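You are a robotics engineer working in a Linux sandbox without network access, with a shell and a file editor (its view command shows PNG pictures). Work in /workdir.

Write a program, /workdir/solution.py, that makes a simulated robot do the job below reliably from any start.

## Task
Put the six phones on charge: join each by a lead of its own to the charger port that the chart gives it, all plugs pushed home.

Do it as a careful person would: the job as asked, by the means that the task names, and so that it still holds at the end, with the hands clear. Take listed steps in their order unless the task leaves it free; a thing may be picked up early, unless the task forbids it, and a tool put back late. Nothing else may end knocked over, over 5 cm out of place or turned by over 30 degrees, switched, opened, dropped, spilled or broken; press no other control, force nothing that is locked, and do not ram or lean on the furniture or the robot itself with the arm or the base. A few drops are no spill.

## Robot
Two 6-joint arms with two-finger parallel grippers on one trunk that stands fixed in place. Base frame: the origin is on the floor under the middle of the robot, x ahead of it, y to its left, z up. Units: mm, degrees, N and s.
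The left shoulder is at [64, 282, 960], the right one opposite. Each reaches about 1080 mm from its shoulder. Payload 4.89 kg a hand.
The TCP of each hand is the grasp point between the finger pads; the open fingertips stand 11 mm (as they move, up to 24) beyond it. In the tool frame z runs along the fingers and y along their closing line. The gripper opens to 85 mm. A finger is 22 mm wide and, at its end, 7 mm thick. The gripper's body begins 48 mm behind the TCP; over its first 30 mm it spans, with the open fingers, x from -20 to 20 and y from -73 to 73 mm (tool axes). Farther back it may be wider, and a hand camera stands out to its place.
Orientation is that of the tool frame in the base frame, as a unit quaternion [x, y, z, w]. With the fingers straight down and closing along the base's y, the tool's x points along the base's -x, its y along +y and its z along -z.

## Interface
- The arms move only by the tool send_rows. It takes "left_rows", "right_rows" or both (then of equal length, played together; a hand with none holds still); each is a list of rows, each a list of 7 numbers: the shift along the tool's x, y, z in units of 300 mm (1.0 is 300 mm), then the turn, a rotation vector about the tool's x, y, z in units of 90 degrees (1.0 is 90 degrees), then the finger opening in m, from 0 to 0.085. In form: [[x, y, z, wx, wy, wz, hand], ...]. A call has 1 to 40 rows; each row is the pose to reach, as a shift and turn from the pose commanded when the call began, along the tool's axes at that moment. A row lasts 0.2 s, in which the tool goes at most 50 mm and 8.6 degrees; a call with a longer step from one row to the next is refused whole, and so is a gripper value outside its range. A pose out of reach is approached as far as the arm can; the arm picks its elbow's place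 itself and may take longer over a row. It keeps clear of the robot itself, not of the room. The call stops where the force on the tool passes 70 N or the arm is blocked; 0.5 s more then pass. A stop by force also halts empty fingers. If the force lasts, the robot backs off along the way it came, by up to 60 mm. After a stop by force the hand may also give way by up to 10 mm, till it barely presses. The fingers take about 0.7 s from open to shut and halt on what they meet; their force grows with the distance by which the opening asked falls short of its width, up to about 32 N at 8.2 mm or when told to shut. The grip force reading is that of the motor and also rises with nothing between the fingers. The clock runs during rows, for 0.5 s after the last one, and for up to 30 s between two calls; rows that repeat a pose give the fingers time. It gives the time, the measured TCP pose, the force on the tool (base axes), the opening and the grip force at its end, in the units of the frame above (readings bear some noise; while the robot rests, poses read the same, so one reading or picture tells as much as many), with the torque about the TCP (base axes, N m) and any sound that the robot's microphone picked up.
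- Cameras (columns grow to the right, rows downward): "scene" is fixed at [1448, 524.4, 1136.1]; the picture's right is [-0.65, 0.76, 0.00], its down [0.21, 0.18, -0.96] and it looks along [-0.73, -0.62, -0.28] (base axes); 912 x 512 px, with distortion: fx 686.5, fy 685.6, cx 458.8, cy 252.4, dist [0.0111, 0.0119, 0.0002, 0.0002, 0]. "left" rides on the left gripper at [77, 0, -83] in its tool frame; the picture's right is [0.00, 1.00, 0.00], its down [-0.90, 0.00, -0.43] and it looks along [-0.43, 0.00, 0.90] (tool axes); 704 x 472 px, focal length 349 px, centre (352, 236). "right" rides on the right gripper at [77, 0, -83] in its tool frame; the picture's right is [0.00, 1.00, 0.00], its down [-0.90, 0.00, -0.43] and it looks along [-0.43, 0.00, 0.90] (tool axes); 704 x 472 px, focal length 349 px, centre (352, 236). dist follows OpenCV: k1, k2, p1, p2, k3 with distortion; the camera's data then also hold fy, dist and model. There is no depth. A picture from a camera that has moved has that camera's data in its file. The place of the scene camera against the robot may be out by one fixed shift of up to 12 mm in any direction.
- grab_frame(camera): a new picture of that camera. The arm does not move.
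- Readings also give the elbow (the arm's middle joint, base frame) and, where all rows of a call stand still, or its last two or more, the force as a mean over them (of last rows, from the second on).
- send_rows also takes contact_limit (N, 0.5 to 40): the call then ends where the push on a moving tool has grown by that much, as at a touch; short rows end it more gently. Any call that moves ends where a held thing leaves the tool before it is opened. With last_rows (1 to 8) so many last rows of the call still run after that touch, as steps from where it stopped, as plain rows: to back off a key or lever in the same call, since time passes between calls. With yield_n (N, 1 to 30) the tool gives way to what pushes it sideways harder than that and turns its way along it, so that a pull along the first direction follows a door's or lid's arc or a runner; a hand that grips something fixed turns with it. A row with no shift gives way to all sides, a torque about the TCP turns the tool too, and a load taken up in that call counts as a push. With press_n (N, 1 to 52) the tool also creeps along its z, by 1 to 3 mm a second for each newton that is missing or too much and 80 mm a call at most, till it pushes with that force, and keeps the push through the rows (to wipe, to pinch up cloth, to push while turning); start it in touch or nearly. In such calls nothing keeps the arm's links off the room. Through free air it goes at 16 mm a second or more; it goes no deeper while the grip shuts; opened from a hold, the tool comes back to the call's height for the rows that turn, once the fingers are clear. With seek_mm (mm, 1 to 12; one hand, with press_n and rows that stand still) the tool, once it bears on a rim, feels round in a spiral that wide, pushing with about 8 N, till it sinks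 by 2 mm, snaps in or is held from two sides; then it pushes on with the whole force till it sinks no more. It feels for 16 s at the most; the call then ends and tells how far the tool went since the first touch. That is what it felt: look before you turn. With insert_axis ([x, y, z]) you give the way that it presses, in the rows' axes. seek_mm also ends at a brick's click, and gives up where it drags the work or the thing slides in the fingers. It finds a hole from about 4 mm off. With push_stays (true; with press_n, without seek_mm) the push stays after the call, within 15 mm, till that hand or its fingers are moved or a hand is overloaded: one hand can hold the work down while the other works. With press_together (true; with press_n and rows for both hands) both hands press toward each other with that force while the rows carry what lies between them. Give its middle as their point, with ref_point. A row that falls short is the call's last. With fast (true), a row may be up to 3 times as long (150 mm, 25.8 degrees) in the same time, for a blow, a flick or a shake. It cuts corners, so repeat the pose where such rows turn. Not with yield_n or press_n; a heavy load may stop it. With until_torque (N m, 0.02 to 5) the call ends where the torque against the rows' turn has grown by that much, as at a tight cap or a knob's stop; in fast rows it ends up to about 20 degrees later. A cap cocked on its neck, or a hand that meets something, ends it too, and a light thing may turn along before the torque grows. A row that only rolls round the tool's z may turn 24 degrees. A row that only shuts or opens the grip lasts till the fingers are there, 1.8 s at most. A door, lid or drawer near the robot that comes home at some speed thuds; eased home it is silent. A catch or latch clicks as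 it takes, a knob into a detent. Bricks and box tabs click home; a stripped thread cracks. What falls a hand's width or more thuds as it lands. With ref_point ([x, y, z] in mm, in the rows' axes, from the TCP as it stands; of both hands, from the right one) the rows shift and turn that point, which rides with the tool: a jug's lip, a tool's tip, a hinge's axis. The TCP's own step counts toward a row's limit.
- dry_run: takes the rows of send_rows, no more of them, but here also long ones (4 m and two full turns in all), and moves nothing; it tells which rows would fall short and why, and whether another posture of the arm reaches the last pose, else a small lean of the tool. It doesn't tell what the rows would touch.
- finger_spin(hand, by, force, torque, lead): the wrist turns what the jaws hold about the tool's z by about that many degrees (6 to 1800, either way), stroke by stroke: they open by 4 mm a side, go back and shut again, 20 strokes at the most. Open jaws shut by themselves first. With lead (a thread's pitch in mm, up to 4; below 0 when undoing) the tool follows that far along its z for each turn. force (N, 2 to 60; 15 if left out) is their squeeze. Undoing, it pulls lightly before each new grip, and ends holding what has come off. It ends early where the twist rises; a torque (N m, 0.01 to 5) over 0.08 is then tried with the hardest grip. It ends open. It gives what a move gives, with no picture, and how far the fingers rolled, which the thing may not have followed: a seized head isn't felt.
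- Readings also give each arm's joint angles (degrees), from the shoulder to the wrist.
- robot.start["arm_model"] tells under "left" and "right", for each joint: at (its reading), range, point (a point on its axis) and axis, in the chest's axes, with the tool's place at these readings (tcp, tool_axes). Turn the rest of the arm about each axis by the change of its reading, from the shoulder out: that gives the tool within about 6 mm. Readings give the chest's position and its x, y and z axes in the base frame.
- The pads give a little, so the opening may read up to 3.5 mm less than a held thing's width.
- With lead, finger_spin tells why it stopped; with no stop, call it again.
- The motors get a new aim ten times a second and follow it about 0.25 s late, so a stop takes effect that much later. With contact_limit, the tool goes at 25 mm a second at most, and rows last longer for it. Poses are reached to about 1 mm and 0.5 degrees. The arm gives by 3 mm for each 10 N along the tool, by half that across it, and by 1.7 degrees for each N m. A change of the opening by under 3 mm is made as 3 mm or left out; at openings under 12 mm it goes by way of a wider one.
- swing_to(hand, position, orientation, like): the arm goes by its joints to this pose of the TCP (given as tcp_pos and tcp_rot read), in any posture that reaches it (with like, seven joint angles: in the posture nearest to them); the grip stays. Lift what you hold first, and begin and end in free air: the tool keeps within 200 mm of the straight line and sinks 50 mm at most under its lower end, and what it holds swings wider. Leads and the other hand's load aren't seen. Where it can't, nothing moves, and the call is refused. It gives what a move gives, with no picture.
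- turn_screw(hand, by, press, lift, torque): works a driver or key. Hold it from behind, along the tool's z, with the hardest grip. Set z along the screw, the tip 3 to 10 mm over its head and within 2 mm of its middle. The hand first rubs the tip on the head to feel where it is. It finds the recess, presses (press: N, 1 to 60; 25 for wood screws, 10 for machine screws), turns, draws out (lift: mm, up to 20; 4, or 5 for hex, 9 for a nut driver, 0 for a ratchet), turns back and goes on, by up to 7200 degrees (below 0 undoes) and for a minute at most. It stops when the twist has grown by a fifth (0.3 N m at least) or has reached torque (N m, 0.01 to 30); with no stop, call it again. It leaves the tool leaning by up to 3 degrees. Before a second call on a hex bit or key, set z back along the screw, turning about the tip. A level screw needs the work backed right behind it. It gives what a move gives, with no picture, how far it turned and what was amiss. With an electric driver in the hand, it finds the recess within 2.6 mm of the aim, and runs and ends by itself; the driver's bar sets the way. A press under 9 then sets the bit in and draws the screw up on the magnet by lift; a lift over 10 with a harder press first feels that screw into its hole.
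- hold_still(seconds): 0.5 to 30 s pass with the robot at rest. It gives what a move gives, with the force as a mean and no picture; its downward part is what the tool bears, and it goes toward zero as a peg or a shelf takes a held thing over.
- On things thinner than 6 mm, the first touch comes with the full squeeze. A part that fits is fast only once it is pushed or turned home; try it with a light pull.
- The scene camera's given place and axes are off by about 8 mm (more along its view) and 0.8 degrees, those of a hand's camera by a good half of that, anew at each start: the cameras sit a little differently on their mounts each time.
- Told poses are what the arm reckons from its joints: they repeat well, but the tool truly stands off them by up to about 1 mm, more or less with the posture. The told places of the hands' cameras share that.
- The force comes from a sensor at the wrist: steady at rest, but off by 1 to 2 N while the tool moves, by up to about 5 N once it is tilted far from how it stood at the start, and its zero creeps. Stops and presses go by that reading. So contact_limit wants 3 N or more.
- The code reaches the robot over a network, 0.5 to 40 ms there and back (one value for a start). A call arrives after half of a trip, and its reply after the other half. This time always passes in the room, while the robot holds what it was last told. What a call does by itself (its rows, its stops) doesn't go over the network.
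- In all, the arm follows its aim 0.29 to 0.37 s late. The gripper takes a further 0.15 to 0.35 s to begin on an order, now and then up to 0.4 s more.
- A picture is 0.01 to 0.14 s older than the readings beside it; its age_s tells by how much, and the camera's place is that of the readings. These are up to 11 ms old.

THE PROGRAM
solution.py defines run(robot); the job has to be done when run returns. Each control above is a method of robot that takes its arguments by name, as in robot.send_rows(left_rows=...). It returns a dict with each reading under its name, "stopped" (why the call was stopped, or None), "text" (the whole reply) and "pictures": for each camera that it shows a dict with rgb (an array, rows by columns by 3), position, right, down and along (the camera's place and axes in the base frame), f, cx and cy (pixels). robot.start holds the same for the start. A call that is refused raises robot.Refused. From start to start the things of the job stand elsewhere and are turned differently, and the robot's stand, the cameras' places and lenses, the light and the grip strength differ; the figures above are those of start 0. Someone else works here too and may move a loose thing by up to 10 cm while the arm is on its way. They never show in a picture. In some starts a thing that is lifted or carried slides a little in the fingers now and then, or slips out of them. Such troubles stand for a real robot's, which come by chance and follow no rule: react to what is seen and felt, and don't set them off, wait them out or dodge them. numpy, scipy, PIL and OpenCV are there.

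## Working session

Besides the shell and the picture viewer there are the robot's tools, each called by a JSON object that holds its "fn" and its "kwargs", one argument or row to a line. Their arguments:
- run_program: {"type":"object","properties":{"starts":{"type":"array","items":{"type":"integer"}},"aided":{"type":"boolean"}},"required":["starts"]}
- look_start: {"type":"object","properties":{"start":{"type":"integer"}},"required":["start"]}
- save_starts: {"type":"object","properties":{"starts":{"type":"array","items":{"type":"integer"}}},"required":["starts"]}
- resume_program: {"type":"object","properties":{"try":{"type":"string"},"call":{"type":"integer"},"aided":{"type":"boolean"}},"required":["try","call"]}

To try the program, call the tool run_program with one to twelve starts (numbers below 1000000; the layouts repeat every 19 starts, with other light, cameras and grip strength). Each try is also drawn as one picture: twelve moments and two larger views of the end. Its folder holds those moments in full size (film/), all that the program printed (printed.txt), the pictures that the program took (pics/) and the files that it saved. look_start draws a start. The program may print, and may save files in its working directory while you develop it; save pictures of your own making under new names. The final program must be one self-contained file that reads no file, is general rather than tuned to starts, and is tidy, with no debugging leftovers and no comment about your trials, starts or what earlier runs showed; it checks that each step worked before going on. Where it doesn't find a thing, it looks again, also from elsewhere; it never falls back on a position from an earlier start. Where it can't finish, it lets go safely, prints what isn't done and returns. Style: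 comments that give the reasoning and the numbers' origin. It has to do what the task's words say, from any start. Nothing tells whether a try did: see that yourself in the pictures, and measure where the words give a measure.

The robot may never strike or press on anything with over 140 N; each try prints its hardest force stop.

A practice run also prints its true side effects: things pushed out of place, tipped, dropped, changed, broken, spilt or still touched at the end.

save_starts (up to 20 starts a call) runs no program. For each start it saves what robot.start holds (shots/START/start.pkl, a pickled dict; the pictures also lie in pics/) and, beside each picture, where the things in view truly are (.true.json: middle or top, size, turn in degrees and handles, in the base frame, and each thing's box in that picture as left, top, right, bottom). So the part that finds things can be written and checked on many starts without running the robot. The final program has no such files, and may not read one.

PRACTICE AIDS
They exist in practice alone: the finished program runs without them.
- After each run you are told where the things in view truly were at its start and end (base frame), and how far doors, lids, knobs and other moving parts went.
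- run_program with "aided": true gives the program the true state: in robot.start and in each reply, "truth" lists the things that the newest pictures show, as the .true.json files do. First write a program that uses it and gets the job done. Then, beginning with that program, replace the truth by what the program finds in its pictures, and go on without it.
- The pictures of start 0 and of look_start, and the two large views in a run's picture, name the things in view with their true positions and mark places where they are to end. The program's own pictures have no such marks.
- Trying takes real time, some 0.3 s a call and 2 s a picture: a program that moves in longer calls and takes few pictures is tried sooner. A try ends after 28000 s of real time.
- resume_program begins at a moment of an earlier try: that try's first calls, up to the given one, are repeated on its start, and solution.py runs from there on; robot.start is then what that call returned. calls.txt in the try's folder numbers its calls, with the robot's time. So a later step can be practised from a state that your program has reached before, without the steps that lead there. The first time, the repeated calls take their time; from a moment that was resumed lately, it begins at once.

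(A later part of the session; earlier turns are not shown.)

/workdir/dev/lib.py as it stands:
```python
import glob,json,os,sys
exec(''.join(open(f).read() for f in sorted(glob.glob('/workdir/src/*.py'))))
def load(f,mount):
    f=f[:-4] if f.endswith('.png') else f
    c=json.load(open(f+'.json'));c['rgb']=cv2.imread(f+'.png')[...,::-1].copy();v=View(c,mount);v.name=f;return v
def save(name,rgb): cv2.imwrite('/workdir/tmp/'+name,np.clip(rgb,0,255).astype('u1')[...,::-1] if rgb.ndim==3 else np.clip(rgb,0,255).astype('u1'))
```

```bash
cd /workdir && sed -n 291,540p src/60_skills.py
```

```text
            last_roll = next((less for less in rolls if self.reaches(*pose(1, less - 2 * np.sign(roll)))), roll)
            return (pose(share, last_roll) for share in np.linspace(0, 1, 5))

        def oddness(choice):
            back, skew, roll = choice
            return (3 * back + abs(wrapped(2 * skew)) / 8 + abs(roll) + 8 * self.whim(end)
                    + abs(wrapped(plug.heading + skew - self.station.heading)) / 10)

        choices = itertools.product((0, 8, 16), range(-180, 180, 15), range(-42, 49, 6))
        choice = next((choice for choice in sorted(choices, key=oddness)
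                       if all(self.fits(pos - sink, axes, 0, self.seated()) for pos, axes in stroke(*choice))), None)
        if not choice:
            raise Trouble('the %s plug at %s is out of reach' % (kind.name, plug.middle.round()))
        log('slide', plug, shift[:2], '%.0f' % turn, 'hand', *choice)  #D
        (first, axes), *others = stroke(*choice)
        self.come_over(end, first + (2 + 0.25 * abs(plug.tilt)) * UP, axes, top)
        hand.travel(leg(first - sink - 6 * UP, step=2), contact_limit=4)
        # 1.2 mm beyond the touch make some 4 N.  At over 10 mm a second the fingertip would skid.
        pressed = (hand.pos[2] - first[2] - 1.2) * UP
        log('  pressed', pressed[2])  #D
        hand.travel(leg(first + pressed, dwell=1),
                    *(leg(pos + pressed, axes, step=1.8) for pos, axes in others),
                    leg(dwell=1), leg(others[-1][0] + pressed + 5 * UP), contact_limit=9)
        end.plug = plug.moved(shift - sink, turn)
        self.rise(contact_limit=5)

    def pitches_for(self, hole):
        """With which pitches of the hand a plug from the table can be put into this hole."""
        station, good = self.station, []
        for pitch in (0, 5, 10, 15):
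            seat = hole.place - hand_frame(station.heading, pitch) @ [-14 - 0.3 * pitch, 0, 21]
            if all(self.reaches(seat + ahead * station.ahead, hand_frame(station.heading, pitch, 1))
                   for ahead in (0, hole.kind.tip_length + 5)):
                good.append(pitch)
        return good

    def press(self, force, way, stretch):
        """Push that way with this force during the leg; return whether a plug snapped in."""
        hand, snaps = self.hand, self.hand.snaps
        hand.travel(stretch, press_n=force, insert_axis=[float(x) for x in hand.aim_axes.T @ way])
        # The commanded pose now lies deeper than the hand, by what the arm gives.
        hand.aim = hand.pos - GIVE * (hand.force @ way) * way
        return hand.snaps > snaps

    def level(self, hole):
        """Press the held plug on the charger's top, with the hand pitched as this hole needs it.

        The plug turns between the pads until it lies flat, and the hand's height then tells how
        deep it sits in them.
        """
        hand, station, hold, kind = self.hand, self.station, self.hold, self.hold.kind
        cables = [self.across(end.hole.place) for end in self.seated() if end.kind is SMALL]
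        choices = itertools.product(self.pitches_for(hole), range(-135, 136, 5))
        for pitch, across in sorted(choices, key=lambda choice: (
                8 * abs(choice[0] - hold.pitch / 2) + abs(choice[1] - self.across(hole.place)))):
            axes = hand_frame(station.heading, pitch)
            # It turns about the middle of what the pads cover of it.
            pivot = kind.length / 2 + 5 * (hold.pitch < 0)
            front = hold.front + pivot * (plug_axis(hold.pitch) - plug_axis(pitch))
            flat = station.at(across, -kind.length - 7, CHARGER_TOP + kind.height / 2)
            pos = flat - axes @ front
            if (all(abs(across - cable) > 27 for cable in cables)
                    and self.reaches(pos + 25 * UP, axes) and self.reaches(pos, axes)):
                break
        else:
            return
        hand.move(self.above(pos, station.heading, pitch), leg(pos + 16 * UP, axes, step=20, dwell=1))
        self.peek('before level')  #D
        # Against the full grip, 10 N turn it only half way; 30 N leave it within a degree.
        self.press(30, -UP, leg(dwell=12))
        deeper = flat[2] - (hand.pos + hand.axes @ front)[2]
        log('level', across, hold.pitch, pitch, '%.1f' % deeper)  #D
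        hold.front, hold.pitch, hold.rough = front + hand.axes.T @ (deeper * UP), pitch, False
        hand.travel(leg(pos + 8 * UP, step=5), self.above(pos, station.heading, pitch))
        self.check_hold()

    def depth_in(self, hole):
        return self.hold.kind.tip_length - (self.held_front() - hole.place) @ self.station.ahead

    def rock(self, hole):
        """Push a plug that has found the opening, and rock it; return whether it snapped in.

        The snap takes some 16 N, and a plug that is more than 3 degrees askew jams half way.  One
        from the table mostly has its nose too low, one from a socket too high.
        """
        hand, station = self.hand, self.station
        pos, axes, nose = hand.pos, hand.axes, 1 if self.hold.roll else -1
        for pitch, roll in ((0, 0), (4, 0), (0, 4), (0, -4), (8, 0), (-4, 0), (-8, 0), (0, 0)):
            turn = Rotation.from_rotvec(nose * pitch * axes[:, 1] + roll * station.ahead, degrees=True)
            to, to_axes = hole.place + turn.apply(pos - hole.place), turn.as_matrix() @ axes
            if self.reaches(to, to_axes):
                slack = hand.aim + hand.aim_axes @ self.hold.front - (to + to_axes @ self.hold.front)
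                to = to + (slack @ station.ahead) * station.ahead
                snapped = self.press(22, -station.ahead, leg(to, to_axes, step=1.5, dwell=4))
                log('  rock', pitch, roll, 'depth %.1f' % self.depth_in(hole), snapped)  #D
                if snapped:
                    return True
        return False

    def entries(self, hole, before, axes):
        """Where the plug may come down in front of a hole, the best place first.

        Coming straight down, it cannot drive a cable before it.  But it passes beside one that
        hangs from a phone above, on the outside of that cable's bend, and then nudges it away.
        """
        station, offsets = self.station, [0, 20, -20]
        for end in self.seated():
            apart = self.across(end.hole.place) - self.across(hole.place)
            if abs(apart) < 24 and end.hole.place[2] > hole.place[2] + 10:
                outside = np.copysign(28, self.across(end.hole.place) - self.across(end.twin.plug.middle))
                offsets = [apart + outside, apart - outside, 0]
        places = [before + offset * station.across + 3 * station.ahead for offset in offsets]
        return sorted(places, key=lambda place: not self.fits(place, axes, hole.kind.width + 4, self.seated()))

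    def try_hole(self, hole, attempt):
        """Feel for the hole with the held plug and push it home; return whether it snapped in."""
        hand, station, hold = self.hand, self.station, self.hold
        axes = hand_frame(station.heading, hold.pitch, hold.roll)
        seat = hole.place - axes @ hold.front
        before = seat + self.bias * station.across + (hold.kind.tip_length + 4) * station.ahead
        entry = self.entries(hole, before, axes)[attempt]
        log('insert', hole.name, seat, self.bias, entry - before)  #D
        hand.move(self.above(entry, station.heading, hold.pitch, hold.roll),
                  leg(entry + 20 * UP, hand.leaned(entry, station.heading, hold.pitch, hold.roll), step=20))
        clear = hand.travel(leg(entry, step=5, dwell=1), leg(before, axes, step=5, dwell=1), contact_limit=6)
        self.check_hold()
        self.peek()  #D

        def drawn_back():
            out = hand.pos + max((before - hand.pos) @ station.ahead, 0) * station.ahead
            return leg(out, step=6, dwell=1)

        def poke(offset):
            """After a miss, push lightly: the rim could shift the plug in the fingers."""
            if depths:
                hand.travel(drawn_back())
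                hand.move(leg(before + 1.6 * (offset[0] * station.across + offset[1] * UP), axes, dwell=1))
            snapped = self.press(13 if depths else 22, -station.ahead, leg(dwell=9))
            depths[offset] = self.depth_in(hole)
            log('  try', *offset, 'depth %.1f' % depths[offset], snapped)  #D
            return snapped

        # An opening's funnel takes a plug from 1.1 mm off, so pokes 1.6 mm apart leave no gap.
        # The second is well beside the opening, and shows how deep one goes that misses it.
        depths, snapped = {}, False
        for offset in [(0, 0), (-3, 0), (1, 0), (-1, 0), (0, 1), (0, -1), (1, 1), (-1, 1), (1, -1), (-1, -1)] * clear:
            snapped, deepest = poke(offset), max(depths, key=depths.get)
            if not snapped and depths[deepest] > min(depths.values()) + 1.2:
                snapped = (deepest != offset and poke(deepest)) or self.rock(hole)
                break
            if snapped or depths[offset] < -5:
                break
        if snapped:
            self.bias += 0.5 * np.clip((hand.pos - seat) @ station.across - self.bias, -2, 2)
            hand.travel(leg(hand.pos, step=4, dwell=1))
            log('SEATED', hole.name, offset, 'off', hand.pos - seat, 'F', hand.force)  #D
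        else:
            self.peek('failed')  #D
            hand.travel(drawn_back(), leg(entry, axes, step=8))
            self.rise()
            if min(depths.values(), default=0) > 4:
                raise Trouble('the %s plug has slid back between the fingers' % hold.kind.name)
        return snapped

    def insert(self, hole):
        """Put the held plug into the hole, push it home and let it go."""
        hold = self.hold
        for attempt in range(3):
            if (attempt or hold.rough) and not hold.roll:
                self.level(hole)
            if self.try_hole(hole, attempt):
                front = np.append(self.held_front()[:2], hole.place[2])
                hole.end, hold.end.hole = hold.end, hole
                hold.end.plug = Plug(hold.kind, front, self.station.heading, hold.end.white, 1.0)
                return self.let_go()
        hole.misses += 1
        raise Trouble('the plug does not go into %s' % hole.name)

    def unseat(self, end):
        """Note that an end has left its hole.  Its cable would lay it some way before the charger."""
        front = self.station.at(self.across(end.hole.place), 55, end.kind.height / 2)
        end.plug = end.plug.moved(front - end.plug.front)
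        end.hole.end = end.hole = None

    def grip_seated(self, end, top):
        """Close the fingers on a plug that sits in a hole.

        A plug picked off the table lies square to the fingers, so the hand must be upright to put
        it in, and upright it does not reach the farthest holes.  A plug meant for one of those is
        taken with the hand leaning outward.  At 28 degrees the pads bear on two opposite edges of
        the body, straight across its diagonal, and so do not twist it.
        """
        hand, station, kind, front = self.hand, self.station, end.kind, end.plug.front
        pitches = self.pitches_for(end.hole) if self.pitches_for(end.goal) else []
        if pitches:
            pitch, roll = pitches[0], 0
            grasp = Grasp(end.plug, 0, pitch, roll, station.table, pitches)
            pos = grasp.pos
            self.come_over(end, pos + (kind.height + 2.5) * UP, grasp.axes, top)
            hand.grip(grasp.opening)
        else:
            pitch, roll = 0, 28
            axes = hand_frame(station.heading, pitch, roll)
            # 8.5 mm behind the body's front, the lower finger clears the shelf.
            pos = front - axes @ [-19.5, 0, 14]
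            hand.move(leg(pos - 40 * axes[:, 2], axes, kind.width + 12, dwell=3))
        if not hand.travel(leg(pos, step=4, dwell=2), contact_limit=5):
            raise Trouble('the way to the plug in %s is barred' % end.hole.name)
        hand.grip(0)
        if hand.gap < kind.height - 2:
            self.unseat(end)
            raise Trouble('a %s plug has left its hole' % kind.name)
        if abs(hand.gap - kind.width) > 3.5:
            raise Trouble('the fingers closed to %.1f mm on the plug in %s' % (hand.gap, end.hole.name))
        self.hold = Hold(end, hand.axes.T @ (front - hand.pos) * [1, 0, 1], pitch, roll)

    def draw_out(self, end, top):
        """Take a plug out of its hole."""
        hand, pops = self.hand, len(self.hand.pops)
        self.grip_seated(end, top)
        self.unseat(end)
        hand.move(leg(hand.pos + 22 * self.station.ahead, step=3, dwell=1))
        del hand.pops[pops:pops + 1]
        self.check_hold()
        self.rise(contact_limit=6)

    def push_home(self, end, top):
        """Push on a plug in its hole; return whether it had come loose and has snapped in again."""
        self.grip_seated(end, top)
        snapped = self.press(22, -self.station.ahead, leg(dwell=9))
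        self.hand.travel(leg(self.hand.pos, step=4, dwell=1))
        self.let_go()
        return snapped

    def tug(self, toward):
        """Carry the held plug so far out that its cable draws the other end away from there."""
        hand, station = self.hand, self.station
        out = station.at(min(self.across(toward), -40), 310, 200)
        level = np.linalg.norm((out - toward)[:2])
        # A cable this long starts to draw its plug when it is nearly straight.
        out[2] = station.table + np.sqrt(max((CABLE_LENGTH + 100) ** 2 - level ** 2, 150 ** 2))
        back = hand.pos, hand.axes
        hand.travel(leg(out, hand.leaned(out, station.heading, 15), step=10, dwell=1), contact_limit=4)
        log('tug', out, hand.pos)  #D
        hand.travel(leg(*back, step=20, dwell=1))
        self.check_hold()
```

```bash
cd /workdir && cat src/70_job.py; cat dev/debug.py; cat dev/build.sh dev/ed.py
```

```text
# ------------------------------------------------------------------------------------ the job

class Job(Handler):
    """Chooses what to do next from fresh pictures, one plug at a time."""

    # Stands for a view of all the leads: from above, and from either side.
    OVERVIEWS = np.array([(-10, 95, 290, 0, 10, 0), (-180, 90, 260, 0, 10, 20), (80, 70, 250, 0, 10, 8)])
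    # The order of the leads, counted from the robot.  The two farthest are out of reach and have
    # to be slid nearer, so the one before them goes first and makes room.
    SEQUENCE = (3, 4, 5, 2, 1, 0)

    def __init__(self, robot):
        super().__init__(robot)
        self.troubles = 0
        self.top = None  # the last overview
        self.subject = None  # the end that is being dealt with
        self.suspects = []  # seated ends that may have come loose

    def overview(self):
        """Look at all the leads, and bring what is known of their ends up to date."""
        # After each trouble the stands shift, so that other things are hidden than before.
        stands = self.OVERVIEWS + [(0, -25, 20)[self.troubles % 3], 0, 0, 0, 0, 0]
        top = self.top = Tabletop(self.look_around(stands[:1])[0], self.station)
        # Plugs that are in their holes appear in the picture too, shifted by their height.
        seated = [top.as_seen(end.plug.at(back)) for end in self.seated() for back in (6, 18, 30)]
        sources = {plug: top for plug in top.plugs()
                   if all(np.linalg.norm(plug.middle - place) > 11 for place in seated)}
        if sum(plug.score > 0.62 for plug in sources) < len(self.holes) - len(self.seated()):
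            overlay = Overlay([top] + [Tabletop(view, self.station) for view in self.look_around(stands[1:])])
            log('  single', list(sources))  #D
            # What only the first picture shows is in the air, and so more often a cable.
            for plug in sources:
                plug.score -= 0.08
            sources.update({plug: overlay for plug in overlay.plugs()})
            log('  overlay', [plug for plug in sources if sources[plug] is overlay])  #D
        self.adopt(top, self.follow(distinct(sources), sources))
        log('overview', [end.plug if end.plug in sources else ('?', end.plug, end.hint and end.hint[0]) for end in self.loose()])  #D
        return top

    def follow(self, plugs, sources):
        """Match the known loose ends with the plugs now seen; return the plugs left over.

        Most plugs stay where they were, so the cost soon levels off with distance: one that was
        dragged far cannot take the place of one that lies still.  An end may also be hidden, but
        that grows less likely with each close look that does not find it.
        """
        loose = self.loose()
        costs = np.zeros((len(loose), len(plugs) + len(loose)))
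        for row, end in enumerate(loose):
            costs[row] = 1.35 + 0.3 * min(len(end.searched), 2)
            for column, plug in enumerate(plugs):
                distance = np.linalg.norm(plug.middle - sources[plug].as_seen(end.plug.middle))
                tried = sum(np.linalg.norm(plug.middle - place) < 15 for place in end.searched)
                costs[row, column] = (1 - np.exp(-distance / 25) + distance / 900 + 0.8 * tried
                                      + abs(wrapped(plug.heading - end.plug.heading)) / 900
                                      + 3 * max(0.62 - plug.score, 0) + 0.9 * (plug.white != end.white)
                                      + 0.3 * (plug.kind is not end.kind))
        columns = linear_sum_assignment(costs)[1]
        for end, column in zip(loose, columns):
            end.hint = None
            if column < len(plugs):
                source = sources[plugs[column]]
                plugs[column].white = end.white
                plug = source.plug_near(plugs[column], [end.kind])
                sources[plug] = source  #D
                if min(plug.score, plugs[column].score) > 0.56:
                    end.plug, end.eye = plug, source.eye
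                else:
                    end.hint = plug, source.eye
        return [plug for column, plug in enumerate(plugs) if column not in columns]

    def adopt(self, top, plugs):
        """Make leads of those plugs that a cable is seen to join.

        Where two cables run together, it helps that a lead's ends mostly lie near each other.
        """
        wide, small = ([plug for plug in plugs if plug.kind is kind and plug.score > 0.5]
                       for kind in (WIDE, SMALL))
        if len(self.ends) >= len(self.holes) or not wide or not small:
            return
        likely = np.array([[
            (link + np.exp(-np.linalg.norm(one.middle - other.middle) / 80)
             + 3 * min(one.score, other.score, 0.65)) * (one.white == other.white)
            for link, other in zip(top.links(one.cable_end, one.heading, one.white, small), small)]
            for one in wide])
        log('adopt', wide, small, likely * 10)  #D
        for row, column in sorted(zip(*linear_sum_assignment(likely, maximize=True)),
                                  key=lambda pair: -likely[pair]):
            if likely[row, column] > 2.35 and len(self.ends) < len(self.holes):
                one, other = End(wide[row], top.eye), End(small[column], top.eye)
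                one.twin, other.twin = other, one
                self.ends += [one, other]

    def before_port(self, port, places, aside=0.0, ahead=0.0):
        """Which of these places a plug in that port would put out of the fingers' reach, give or
        take the margins."""
        offsets = places - port.place
        return ((abs(offsets @ self.station.across) < 21 + aside)
                & (offsets @ self.station.ahead < 50 + ahead))

    def overreach(self, plug):
        """How far a plug lies beyond the 927 mm that an upright hand reaches at the table."""
        return np.linalg.norm((plug.middle - self.hand.shoulder)[:2]) - 927

    def in_the_way(self, plug, goals, other):
        """For which goals the plug, or the cable that it trails, would close in on the other."""
        spine = other.spine()[0][::3, :2]
        path = np.array([plug.at(back) + share * (1 - back / 130) * (goals - plug.middle)
                         for back in (5, 20, 45, 70) for share in (0, 0.25, 0.5, 0.75, 1)])[..., :2]
        apart = np.linalg.norm(path[..., None, :] - spine, axis=-1).min(-1).reshape(4, 5, -1)
        room = np.array([25, 25, 12, 12])[:, None]
        return (apart[:, 1:].min(1) < np.minimum(room, apart[:, 0] - 1)).any(0) | (apart[:2, -1].min(0) < 23)

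    def better_place(self, end, top, pitches, port=None, claims=(), slack=0.0):
        """The plug as it would lie at the nearest place where it can be taken with ease.

        It keeps clear of `port`, and of the ways that other plugs claim for themselves.  With
        `slack` it may still lie so far out of reach.
        """
        station, plug = self.station, end.plug
        places = grid(station.at(0, 0, end.kind.height / 2), station.across, station.ahead,
                      np.arange(-215, 230, 5), np.arange(36, 190, 5)).reshape(-1, 3)
        clutter = np.where(top.on_table > 0, top.cover, 1).astype(np.float32)
        cv2.line(clutter, *top.cells(plug.at(np.array([[-8], [55]]))).round().astype(int).tolist(),
                 0, int(22 / top.STEP))
        clutter = cv2.blur(clutter, (int(40 / top.STEP), int(36 / top.STEP)))
        distances = np.linalg.norm((places - plug.middle)[:, :2], axis=1)
        costs = distances + 200 * top.read(clutter, places[None])[0] + 1000 * (distances < 15)
        # Pushed back along its own cable, a plug tends to swing round or to spring back.
        costs += np.maximum((places - plug.middle) @ direction(plug.heading), 0)
        for hole in self.holes:
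            if hole is port or hole.kind is WIDE and hole.end:
                costs += 1000 * self.before_port(hole, places, 9, 9)
            if hole.kind is WIDE and hole.end:
                # The way there must not cross a seated plug, and had better not cross its cable.
                here, there = (station.local(where) - station.local(hole.place) for where in (plug.middle, places))
                crossing = here[1] + (there[:, 1] - here[1]) * abs(here[0]) / (abs(here[0] - there[:, 0]) + 1e-6)
                costs += (here[0] * there[:, 0] < 0) * np.where(crossing < 65, 1000, 40)
        for other in self.loose():
            if other is not end:
                claimed = any(other is claimant for claimant, _ in claims)
                costs += (1000 if claimed else 90) * self.in_the_way(plug, places, other.plug)
        # Some reach is kept in hand, and more for a plug that has sprung back or lagged before.
        outward = (6 + 5 * min(end.shifts, 4) - slack) * station.across
        off_square = wrapped(plug.heading - station.heading)
        turn = np.clip(np.clip(off_square, -30, 15) - off_square, -50, 50)
        for index in np.argsort(costs):
            laid = plug.moved(places[index] - plug.middle, turn)
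            farther = laid.moved(outward)
            if (self.overreach(farther) < 70 and self.plan_grasp(farther, pitches, [], 500)
                    and (slack or self.plan_grasp(laid, pitches, self.seated(), 500))
                    and not any(self.in_the_way(claimant.plug, goal[None], laid)[0]
                                for claimant, goal in claims)):
                return laid
        raise Trouble('there is no room for the %s plug' % end.kind.name)

    def shift(self, end, top, close, pitches, port=None, claims=(), slack=0.0):
        """Slide a plug toward a better place, or else first a plug that lies in its way there."""
        goal = self.better_place(end, top, pitches, port, claims, slack)
        log('shift', end.plug, 'to', goal)  #D
        claims = [*claims, (end, goal.middle)]
        in_the_way = [other for other in self.loose() if all(other is not one for one, _ in claims)
                      and other.shifts < 5 and other.failures < 3
                      and self.in_the_way(end.plug, goal.middle[None], other.plug)[0]]
        if in_the_way and len(claims) < 4:
            other = min(in_the_way, key=lambda other: np.linalg.norm(other.plug.middle - end.plug.middle))
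            return self.shift(other, top, None, [0], port, claims)
        self.subject = end
        end.shifts, end.fumbles = end.shifts + 1, 0
        close = close or self.look_at(end)
        shift, turn = (goal.middle - end.plug.middle) * [1, 1, 0], wrapped(goal.heading - end.plug.heading)
        # Over a longer stroke the fingertip would creep off the plug.
        share = 1 / max(1, np.linalg.norm(shift) / 80, abs(turn) / 50)
        self.slide(end, share * shift, share * turn, close)

    def stand_in(self, hole):
        """The hole itself if an upright hand reaches it, else a free one near its lead's other end."""
        if self.pitches_for(hole):
            return hole
        spares = [other for other in self.holes
                  if other.kind is hole.kind and not other.end and self.pitches_for(other)]
        if not spares:
            raise Trouble('%s is out of reach' % hole.name)
        return min(spares, key=lambda other: np.linalg.norm(other.place - hole.partner.place))

    def choose(self):
        """The end to deal with next and its hole; of a fresh lead, the wide end.

        A lead that is begun is finished at once, before other cables come to lie on its free end.
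        The free leads go to the free pairs of holes in the order in which they lie, so that the
        fewest cross.
        """
        moves = [(-1, end, end.twin.goal.partner) for end in self.loose() if end.twin.hole]
        # A plug waits in its stand-in until the far leads are done, as its loop would be in the way.
        moves += [(2.5, end, end.goal) for end in self.seated() if end.hole is not end.goal]
        ports = sorted((hole for hole in self.holes if hole.kind is WIDE),
                       key=lambda port: self.across(port.place + port.partner.place))
        goals = [end.goal for end in self.seated()]
        free = [port for port in ports if port not in goals and port.partner not in goals]
        leads = [end for end in self.loose() if end.kind is WIDE and not end.twin.hole]
        if free and leads:
            gaps = [[self.across((end.plug.middle + end.twin.plug.middle) / 2)
                     - (ports.index(port) - 2.5) * PHONE_PITCH for port in free] for end in leads]
            for row, column in zip(*linear_sum_assignment(np.square(gaps))):
                port = free[column]
                turn = self.SEQUENCE.index(ports.index(port))
                # A phone beyond easy reach needs another one as its stand-in, so it cannot be last.
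                moves.append((turn if self.pitches_for(port.partner) else min(turn, 3.5), leads[row], port))
        moves = [move for move in moves if not move[2].end]
        if not moves:
            raise Trouble('no free lead is to be seen')
        return min(moves, key=lambda move: move[0] + 0.4 * max(move[1].failures - 6, 0) ** 2)[1:]

    def small_goes_first(self, wide, port):
        """Whether a fresh lead is better begun at its small end.

        The end that waits is drawn up to 30 mm toward the charger, and must not get under a plug
        there.  And of a far lead, the nearer end clears the way for the other.
        """
        def cornered(end, ports):
            return any(self.before_port(hole, end.plug.middle, 10, 30) for hole in ports)

        small = wide.twin
        filled = [end.hole for end in self.seated() if end.kind is WIDE]
        if port.partner.end or abs(wide.failures - small.failures) > 2:
            return wide.failures > small.failures and not port.partner.end
        return (self.overreach(wide.plug) > max(self.overreach(small.plug), 0)
                or cornered(small, filled + [port]) and not cornered(wide, filled))

    def inspect(self):
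        """Look at the holes from the front, and note the plugs that may have come out.

        Where an opening shows again, its plug is gone.  But after a pop one may also sit loose in
        its hole, most likely near where the hand was.
        """
        station, pops = self.station, self.hand.pops
        views = self.look_around([(across, -10, 140, 0, -35, 0) for across in (115, 0, -120)])
        for end in self.seated():
            opening = end.hole.place + AXIS_DROP * UP
            _, contrast = find_hole(good_views(views, opening, station.heading), opening, station.heading,
                                    PORT_SIZE if end.kind is WIDE else SOCKET_SIZE, (2, 2, 1))
            log('  inspect', end.hole.name[:7], 'bw'[int(end.white)], '%.2f' % contrast)  #D
            if contrast > 9:
                self.suspects.append(end)
        if len(pops) > len(self.suspects):
            self.suspects += sorted(self.seated(), key=lambda end: np.linalg.norm(end.plug.middle - pops[0]))[:5]
        pops.clear()

    def set_free(self, end, top):
        """Make a plug that is lost or stuck fit to be taken; return False if there is no need.

        A plug that covers it is taken out for the time being.  Otherwise it is drawn into the
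        open by its lead's other end.
        """
        for other in self.seated():
            if end.setbacks >= 2 and other.kind is WIDE and self.before_port(other.hole, end.plug.middle):
                end.setbacks, end.searched, port = 0, [], other.hole
                log('evict', port.name)  #D
                self.draw_out(other, top)
                self.put_down(self.better_place(other, top, [0], port))
                return True
        if end.twin.hole and (len(end.searched) >= 3 or end.setbacks >= 5 or end.shifts >= 8):
            end.setbacks, end.shifts, end.searched, hole = 0, 0, [], end.twin.hole
            self.draw_out(end.twin, top)
            self.tug(end.plug.middle)
            end.plug = end.plug.moved(60 * self.station.ahead)
            self.insert(hole)
            return True
        return False

    def step(self):
        """Do the next thing toward filling a hole."""
        top = self.overview()
        if self.suspects:
            end = self.suspects.pop(0)
            if end.hole and self.push_home(end, top):
                self.suspects.clear()
            return
        end, hole = self.choose()
        self.subject = end
        if end.hole:
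            self.draw_out(end, top)
            return self.insert(end.goal)
        if not end.twin.hole:
            # A leaning hand needs room, so a far plug is slid in before its own lead stands there.
            if self.overreach(end.plug) > 65 and end.shifts < 4 and end.failures < 3:
                return self.shift(end, top, None, [0], slack=30)
            if self.small_goes_first(end, hole):
                end, hole = end.twin, hole.partner
        self.subject = end
        log('=====', end.plug, 'for', hole.name)  #D
        if self.set_free(end, top):
            return
        if hole.misses and hole.kind is SMALL:
            self.measure_again(hole)
            hole.misses = 0
        target = self.stand_in(hole)
        pitches = self.pitches_for(target)
        # A loose plug right before the port would end up under the one that goes in there.
        for other in self.loose():
            if (hole.kind is WIDE and other is not end and other.shifts < 3 and other.failures < 3
                    and self.before_port(hole, other.plug.middle)):
                return self.shift(other, top, None, [0], hole)
        close = self.look_at(end)
        grasp = self.plan_grasp(end.plug, pitches, [other for other in self.ends if other is not end],
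                                PLAIN if end.shifts < 2 else np.inf)
        if end.fumbles >= 2 or not grasp:
            return self.shift(end, top, close, pitches)
        end.fumbles += 1
        self.take(end, grasp, close)
        end.goal = hole
        self.insert(target)

    def recover(self):
        """After a trouble: lay down a plug that is still held, and lift the hand."""
        end = self.hold and self.hold.end
        if end and not end.hole and self.hand.gap > 5:
            try:
                place = self.better_place(end, self.top, [0])
            except Trouble:
                place = end.plug
            return self.put_down(place)
        if end and not end.hole:
            # It has slipped out, and lies somewhere below.
            below = np.append(self.held_front()[:2], self.station.table + end.kind.height / 2)
            end.plug = end.plug.moved(below - end.plug.front)
        self.let_go()

    def undone(self):
        """The ports that are not yet joined to their phones."""
        return [hole for hole in self.holes
                if hole.kind is WIDE and not (hole.end and hole.end.twin.hole is hole.partner)]

    def work(self):
        """Go on until all is done and has been checked, or troubles will not cease."""
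        self.survey()
        log('pitches', [(hole.name, self.pitches_for(hole)) for hole in self.holes])  #D
        checked = False
        for _ in range(150):
            try:
                self.subject = None
                if not self.suspects and (self.hand.pops or not (self.undone() or checked)):
                    checked = not self.undone()
                    self.inspect()
                if not (self.undone() or self.suspects) or self.troubles > 40:
                    return
                self.step()
            except Trouble as trouble:
                log('TROUBLE', trouble)  #D
                self.troubles += 1
                if self.subject:
                    self.subject.failures += 1
                    self.subject.setbacks += 1
                self.recover()


def run(robot):
    job = Job(robot)
    try:
        job.work()
        job.look_around(job.OVERVIEWS[:1])
    except Trouble as trouble:
        print('Stopped:', trouble)
    print('Not done:', [hole.name for hole in job.undone()])


class Counting:
    def __init__(self, robot): self.r, self.n, self.start, self.Refused = robot, 0, robot.start, robot.Refused
    def __getattr__(self, name):
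        def call(**kw):
            self.n += 1
            return getattr(self.r, name)(**kw)
        return call
def P2(p): return p and (p.kind.name, p.front, p.heading, p.white, p.score, p.tilt)
def P1(t): return t and Plug(WIDE if t[0] == 'wide' else SMALL, *t[1:])
def dump(job):
    st, H, E = job.station, job.holes, job.ends
    pickle.dump(dict(n=job.robot.n, mount=job.mount, station=(st.origin, st.heading, st.cast), chart=job.chart.__dict__,
        holes=[(h.name, h.kind.name, h.place, H.index(h.partner)) for h in H],
        ends=[(P2(e.plug), e.white, E.index(e.twin), (H.index(e.hole), H.index(e.goal)) if e.hole else None, {k: v for k, v in e.__dict__.items() if k in ('failures', 'shifts', 'fumbles', 'setbacks', 'searched', 'eye')}) for e in E],
        extra={k: v for k, v in job.__dict__.items() if k in ('bias', 'troubles')}), open('state_%03d.pkl' % job.robot.n, 'wb'))
def restore(job, path):
    D = pickle.load(open(path, 'rb')); job.mount[:] = D['mount']; job.station = Station(*D['station'][:2]); job.station.cast = D['station'][2]
    job.chart = Chart.__new__(Chart); job.chart.__dict__ = D['chart']; job.__dict__.update(D['extra'])
    H = job.holes = [Hole(name, WIDE if kind == 'wide' else SMALL, place) for name, kind, place, _ in D['holes']]
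    for h, d in zip(H, D['holes']): h.partner = H[d[3]]
    E = job.ends = [End(P1(d[0]), np.array([785, 100, 1110.])) for d in D['ends']]
    for e, d in zip(E, D['ends']):
        e.white, e.twin = d[1], E[d[2]]
        if isinstance(d[4], dict): e.__dict__.update(d[4])
        if d[3] is not None: e.hole, e.goal = (H[d[3]],) * 2 if isinstance(d[3], int) else (H[d[3][0]], H[d[3][1]]); e.hole.end = e
    job.robot.n = D['n']; job.survey = lambda: None
def peek(job, tag=''):
    job.picture(); hand, hold = job.hand, job.hold
    if hold:
        c = hand.pos + hand.axes @ hold.front + (hold.kind.length - hold.kind.tip_length) / 2 * job.station.ahead
        for t in job.truth:
            if t['name'].startswith(hold.kind.name) and np.linalg.norm(t['centre'] - c) < 14: log('   in hand', tag, t['centre'] - c, (t['yaw'] - 90) % 360, t['tilt'], t['foot_top_z'])
class Abort(Exception): pass
_step, _picture, _recover = Job.step, Surveyor.picture, Job.recover
def step(self, *a):
    dump(self); log('-- state', self.robot.n); self.n_steps = getattr(self, 'n_steps', 0) + 1
    if self.n_steps > MAX_STEPS: self.picture(); raise Abort
    return _step(self, *a)
def recover(self):
    self.n_troubles = getattr(self, 'n_troubles', 0) + 1
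    if self.n_troubles > MAX_TROUBLES: self.picture(); raise Abort
    return _recover(self)
def picture(self):
    view = _picture(self)
    if self.truth: pickle.dump((self.robot.n, self.truth), open('truth.pkl', 'ab'))
    return view
Job.step, Job.recover, Job.peek, Surveyor.picture = step, recover, peek, picture
MAX_TROUBLES, MAX_STEPS = 8, 36
def begin(robot):
    LOG[0] = open('log.txt', 'w', buffering=1)
    resumed = robot.start['clock'] > 0
    if 'arm_model' not in robot.start: robot.start['arm_model'] = {s: dict(point=[[60, y, 0]]) for s, y in (('left', 420), ('right', -420))}
    job = Job(Counting(robot))
    if resumed: restore(job, '/workdir/' + open('/workdir/dev/resume.txt').read().strip())
    return job
def run(robot):
    job = begin(robot)
    try: job.work(); job.look_around(job.OVERVIEWS[:1])
    except Trouble as trouble: print('Stopped:', trouble)
    except Abort: print('ABORT')
    print('Not done:', [hole.name for hole in job.holes if not hole.end], 'troubles', getattr(job, 'n_troubles', 0), job.hand.pops)
cd /workdir
if [ "$1" = final ]; then cat src/*.py | grep -v '#D$' > solution.py; else cat src/*.py dev/debug.py $1 > solution.py; fi
python -m py_compile solution.py
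"""tiny edit helpers"""
def sub(name, old, new, n=1):
    p='/workdir/src/'+name if '/' not in name else name; s=open(p).read()
    assert s.count(old)>=1, ('missing', old[:60])
    assert n!=1 or s.count(old)==1, ('ambiguous', old[:60], s.count(old))
    open(p,'w').write(s.replace(old,new))
def between(name, start, stop, new):
    """replace from `start` up to (not including) `stop` (None = end of file)"""
    p='/workdir/src/'+name if '/' not in name else name; s=open(p).read()
    assert s.count(start)==1, ('start', start, s.count(start))
    i=s.index(start); j=len(s) if stop is None else s.index(stop,i+1)
    open(p,'w').write(s[:i]+new+s[j:])
B,C,S,H,P,V,K,J='10_base.py 20_camera.py 30_station.py 35_chart.py 40_plugs.py 50_survey.py 60_skills.py 70_job.py'.split()
```

```bash
cd /workdir && ls runs | tail -12 && ls runs/032_start0 runs/032_start10 | head -80 && cat dev/p.py dev/s.py dev/off.py
```

```text
028_start10
028_start4
029_start0
029_start10
029_start3
029_start6
030_start6
031_start6
032_start0
032_start10
032_start3
032_start6
runs/032_start0:
calls.txt
film
film.png
log.txt
pics
printed.txt
solution.py
state_021.pkl
state_040.pkl
state_063.pkl
state_086.pkl
state_116.pkl
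state_131.pkl
state_147.pkl
state_162.pkl
state_189.pkl
state_204.pkl
state_231.pkl
state_249.pkl
state_265.pkl
state_276.pkl
state_288.pkl
state_300.pkl
state_311.pkl
state_323.pkl
state_335.pkl
state_347.pkl

runs/032_start10:
calls.txt
film
film.png
log.txt
pics
printed.txt
solution.py
state_021.pkl
state_044.pkl
state_067.pkl
state_094.pkl
state_121.pkl
state_136.pkl
state_151.pkl
state_174.pkl
state_189.pkl
state_204.pkl
state_294.pkl
state_312.pkl
state_335.pkl
state_358.pkl
state_385.pkl
state_408.pkl
state_415.pkl
state_442.pkl
"""montage by call number: p.py RUN n n .. [RUN n ..] [-c -s --crop -g]"""
import sys,glob,re,argparse; sys.path.insert(0,'/workdir/dev')
def pic(run,call):
    run='/workdir/runs/'+run
    grabs=[int(l.split()[1]) for l in open(run+'/log.txt') if l.startswith('  picture')]
    files=sorted(glob.glob(run+'/pics/*_right.png'),key=lambda f:int(f.split('/')[-1].split('_')[0]))
    return files[len(files)-len(grabs)+grabs.index(call)]
if __name__=='__main__':
    from mont import mont
    a=argparse.ArgumentParser();a.add_argument('items',nargs='+');a.add_argument('-c',type=int,default=3);a.add_argument('-s',type=float,default=.6);a.add_argument('--crop',type=int,nargs=4);a.add_argument('-g',type=float,default=1);a=a.parse_args()
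    files=[]
    for i in a.items:
        if i.isdigit(): files.append(pic(run,int(i)))
        elif i.endswith('.png'): files.append(i)
        else: run=i
    mont(files,'/workdir/tmp/m.png',a.c,a.s,a.crop,a.g)
"""short log view: s.py RUN [from-state [to-state]]"""
import sys,re
a=sys.argv; lo=int(a[2]) if len(a)>2 else 0; hi=int(a[3]) if len(a)>3 else 1e9
n=0; out=''
for l in open('/workdir/runs/%s/log.txt'%a[1]):
    w=l.split()
    if l.startswith('-- state'): n=int(w[2]); out+='\nS%d'%n if lo<=n<=hi else ''; continue
    if not n or not lo<=n<=hi or not w: continue
    if re.match(r'    [rl] ',l):
        if 'heard' in l and 'snap' not in l: out+=' HEARD'+l[l.index('heard')+5:].strip()
        if 'stopped' in l and 'force on the tool changed' not in l: out+=' STOP:'+l[l.index('stopped'):].strip()[-45:]
        continue
    if w[0]=='overview':
        hid=re.findall(r"\('\?', (\w\w\([^)]*\))",l); continue
    if w[0] in('adopt','hold','pressed','truth','inspect','single','overlay') or w[0].startswith('['): continue
    if w[0]=='picture': out+='[%s]'%w[1]
    elif w[0]=='=====': m=re.search(r'===== (.*) for (\w+) (\d)',l); out+=' %s%s>%s%s'%('?'*(m[1] in hid),m[1],m[2],m[3])
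    elif w[0]=='close': out+=' '+' '.join(w[2:]).strip(')')
    elif w[0]=='take': out+=' take'+','.join(w[-3:])
    elif w[0]=='entry': out+=' e'+w[1]
    elif w[0]=='insert': out+=' ins'+l[l.rindex('[')+1:].split()[0].strip('0.-')*0+(' side%.0f'%float(l[l.rindex('[')+1:].split()[0]) if abs(float(l[l.rindex('[')+1:].split()[0]))>1 else '')
    elif w[0]=='try': out+=' t'+w[4]
    elif w[0]=='rock': out+=' r'+w[4]
    elif w[0]=='in': out+=re.sub(r' +',' ',l[l.index('hand')+4:l.rindex('[')]).rstrip()
    elif w[0]=='SEATED': out+=' OK'+re.sub(r' +',' ',l[l.index('('):l.index(' F ')]).replace('(0, 0)','').replace(' off','')
    elif w[0]=='shift': out+=' shift %s>%s'%(w[1],l.split(' to ')[1].split()[0][2:])
    elif w[0]=='at': out+=' @%s %s'%(w[1][3:],w[2].strip(')'))
    elif w[0]=='slide': out+=' sl'+','.join(w[-3:])
    else: out+=' '+' '.join(w)
print(out)
"""offline access to a run's pictures"""
exec(open('/workdir/dev/lib.py').read())
import re; sys.path.insert(0,'/workdir/dev'); from p import pic
LOG[0]=open('/dev/null','w')
def state(run,n=None):
    fs=sorted(glob.glob('/workdir/runs/%s/state_*.pkl'%run),key=lambda f:int(re.findall(r'state_(\d+)',f)[0]))
    return pickle.load(open(fs[0] if n is None else '/workdir/runs/%s/state_%03d.pkl'%(run,n),'rb'))
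def top_of(run,call):
    D=state(run); st=Station(*D['station'][:2]); st.cast=D['station'][2]
    return Tabletop(load(pic(run,call),D['mount']),st)
def closes(run):
    """(pics, found plug, truth offset or None)"""
    L=open('/workdir/runs/%s/log.txt'%run).read().splitlines(); pics=[]; out=[]
    for i,l in enumerate(L):
        if l.startswith('  picture'): pics.append(int(l.split()[1]))
        m=re.match(r'close (\w)(\w)\(([-\d]+),([-\d]+),([-\d]+) q([-\d.]+)',l)
        if m: out.append((pics[-2:],m.groups(),[x for x in L[i+1:i+4] if 'truth' in x]))
    return out
```

View /workdir/runs/032_start10/film.png

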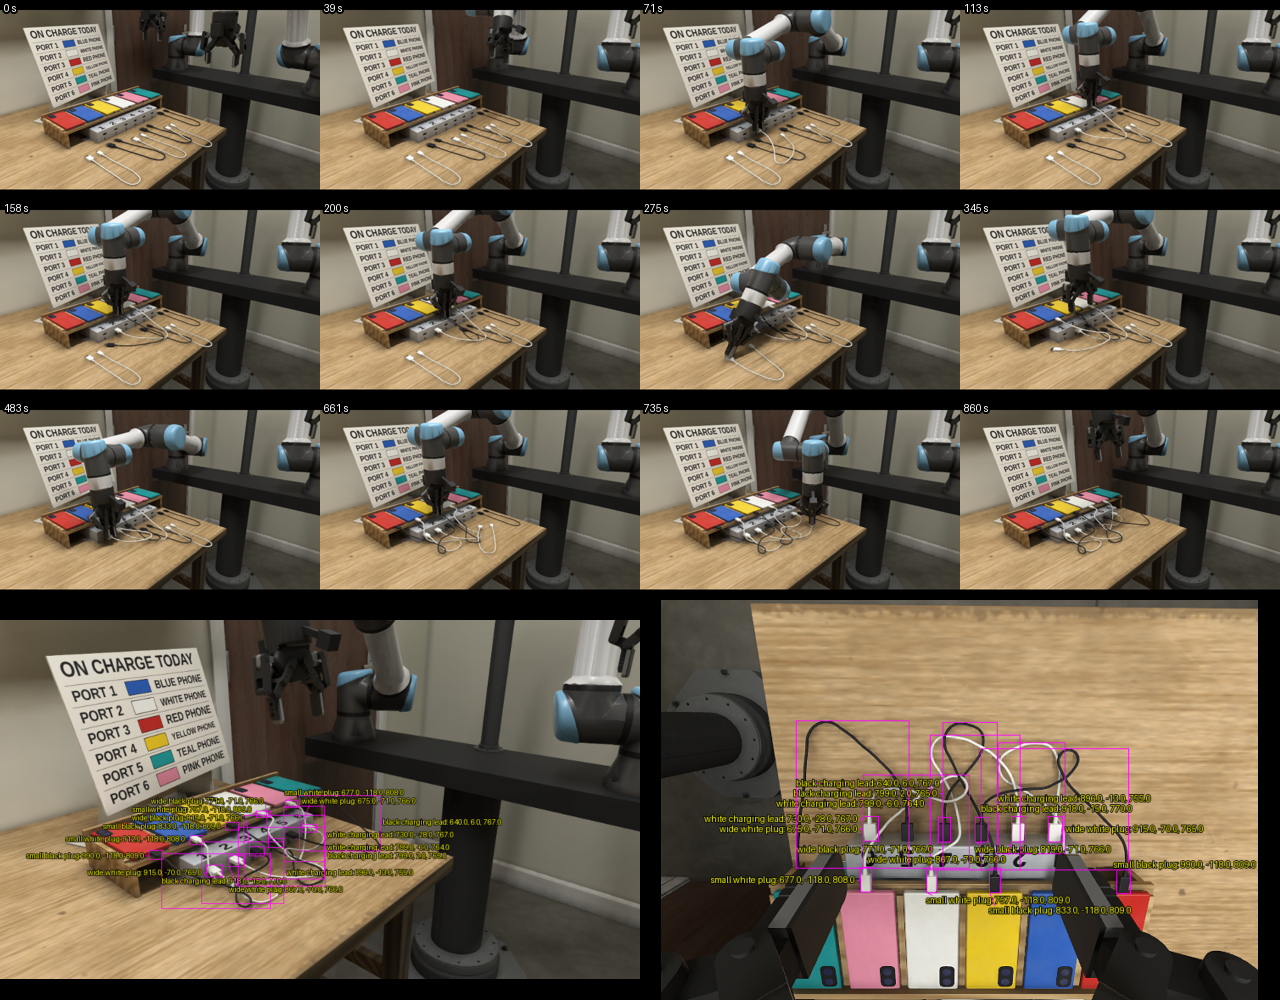

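```bash
cd /workdir && python dev/s.py 032_start3 300 | cut -c1-380; python dev/s.py 032_start0 220 | cut -c1-380
```

```text
S314[316][318][320] ww(701,-7,110 q0.64)>port6[322][324] q0.71 take0,0,0 e-22 ins side-25[333] [-0.1 0.4 0.8] 90.0 90 t9.4 OK [ 0.1 -0.3 -0.2]
S337[339][341][343] wb(653,32,123 q0.58)>port5[345][347] q0.63 shift wb(652,32,123>(665,43,105 sl0,0,0 e28
S352[354][356][358] wb(659,43,116 q0.59)>port5[360][362] q0.62 lying wb(659,42,117 q0.59) shift wb(658,44,117>(670,33,105 sl0,0,0 e28
S367[369][371][373] wb(669,32,114 q0.67)>port5[375][377] q0.69 take0,0,0 e28 TROUBLE the fingers closed to 0.0 mm on the wide plug
S385[387][389][391] ?wb(668,32,113 q0.69)>port5[393][395] q-0.08 z756.9 t-13.7 lying ww(659,33,120 q0.03) other 0.30 TROUBLE the wide plug is not where it was seen
S397[399][401][403] ?wb(668,32,113 q0.69)>port5[405][407] q0.54 lying wb(640,21,109 q0.56) shift wb(639,22,108>(595,-42,105 sl0,-30,0 e-28
S413[415][417][419] ?wb(595,-42,105 q0.54)>port5[421][423] q0.56 lying wb(617,-11,99 q0.61) take0,0,0 e22 TROUBLE something lies beside the wide plug
S429[431][433][435] ?sb(637,35,133 q0.64)>phone1[437][439] q0.54 lying sb(596,-5,109 q0.57) other 0.46 shift sb(596,-4,109>(580,-2,105 sl0,0,0 e-28
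S444[446][448][450] ?sb(580,-2,105 q0.54)>phone1[452][454] q0.51 lying sb(590,-4,103 q0.54) other 0.43 take0,0,0 e-22[463] level -90 0 0 1.3 ins[468] t5.5 OK [ 0.7 1.6 -0.1]
S472[474][476][478] ?wb(616,-11,97 q0.57)>port5[480][482] q0.57 lying wb(614,-95,74 q0.58) take10,-15,2 HEARD: pop'] e-28 TROUBLE the fingers closed to 0.0 mm on the wide plug[493][495][497]
S497[499][501][503] e16 TROUBLE a small plug has left its hole
S510[512][514][516] e28
S525[527][529][531] e0
S540[542][544][546] e0
S555[557][559][561] e-22
S570[572][574][576] ?sb(599,-12,90 q1.00)>phone1[578][580] q-0.19 z804.9 t19.5 lying sw(586,-26,90 q0.00) other 0.00 TROUBLE the small plug is not where it was seen
S582[584][586][588] ?sb(599,-12,90 q1.00)>phone1[590][592] q-0.19 z787.8 t21.1 lying sw(586,-26,90 q0.00) other 0.00 TROUBLE the small plug is not where it was seen
S594[596][598][600] ?wb(613,-96,72 q0.57)>port5[602][604] q0.42 z748.8 t28.6 lying wb(618,-112,76 q0.31) other 0.38 TROUBLE the wide plug is not where it was seen[605]

S231[233][235][237] HEARD: pop'] ins[245] [-0.7 0.8 -1. ] 90.0 90 t7.4 OK [ 0.3 -0.9 0.5]
S249[251][253][255] wb(762,-9,88 q0.58)>port4[257][259] q0.63 z745.6 t8.0 take0,0,0 e22 TROUBLE something lies beside the wide plug
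S265[267][269][271] ?wb(762,-8,92 q0.63 z745.6 t8.0)>port4[273][275] q0.26 z776.6 t-29.3 lying wb(748,-8,84 q0.32) other 0.31 TROUBLE the wide plug is not where it was seen
S276[278][280][282] ?wb(762,-8,92 q0.63 z745.6 t8.0)>port4[284][286] q0.39 lying wb(738,26,80 q0.43) other 0.38 TROUBLE the wide plug is not where it was seen
S288[290][292][294] ?sb(754,29,82 q0.63)>phone4[296][298] q0.27 z748.3 t26.3 lying sb(749,30,78 q0.27) other 0.27 TROUBLE the small plug is not where it was seen
S300[302][304][306] ?wb(762,-8,92 q0.63 z745.6 t8.0)>port4[308][310] q0.26 z780.6 t-32.0 lying wb(748,-7,83 q0.32) other 0.31 TROUBLE the wide plug is not where it was seen
S311[313][315][317] ?sb(754,29,82 q0.63)>phone4[319][321] q0.46 lying sb(762,63,47 q0.47) other 0.40 TROUBLE the small plug is not where it was seen
S323[325][327][329] ?wb(762,-8,92 q0.63 z745.6 t8.0)>port4[331][333] q0.40 lying wb(766,66,49 q0.42) other 0.46 TROUBLE the wide plug is not where it was seen
S335[337][339][341] ?sb(754,29,82 q0.63)>phone4[343][345] q0.39 lying sb(737,36,79 q0.36) other 0.40 TROUBLE the small plug is not where it was seen
S347[349][351][353] ?wb(762,-8,92 q0.63 z745.6 t8.0)>port4[355][357] q0.26 z780.9 t-32.3 lying wb(748,-8,83 q0.32) other 0.32 TROUBLE the wide plug is not where it was seen[358]
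```

```bash
cd /workdir && python dev/p.py 032_start3 316 339 369 387 399 431 474 499 -c 4 -s 0.7 --crop 80 40 480 400
```

```text
(no output)
```

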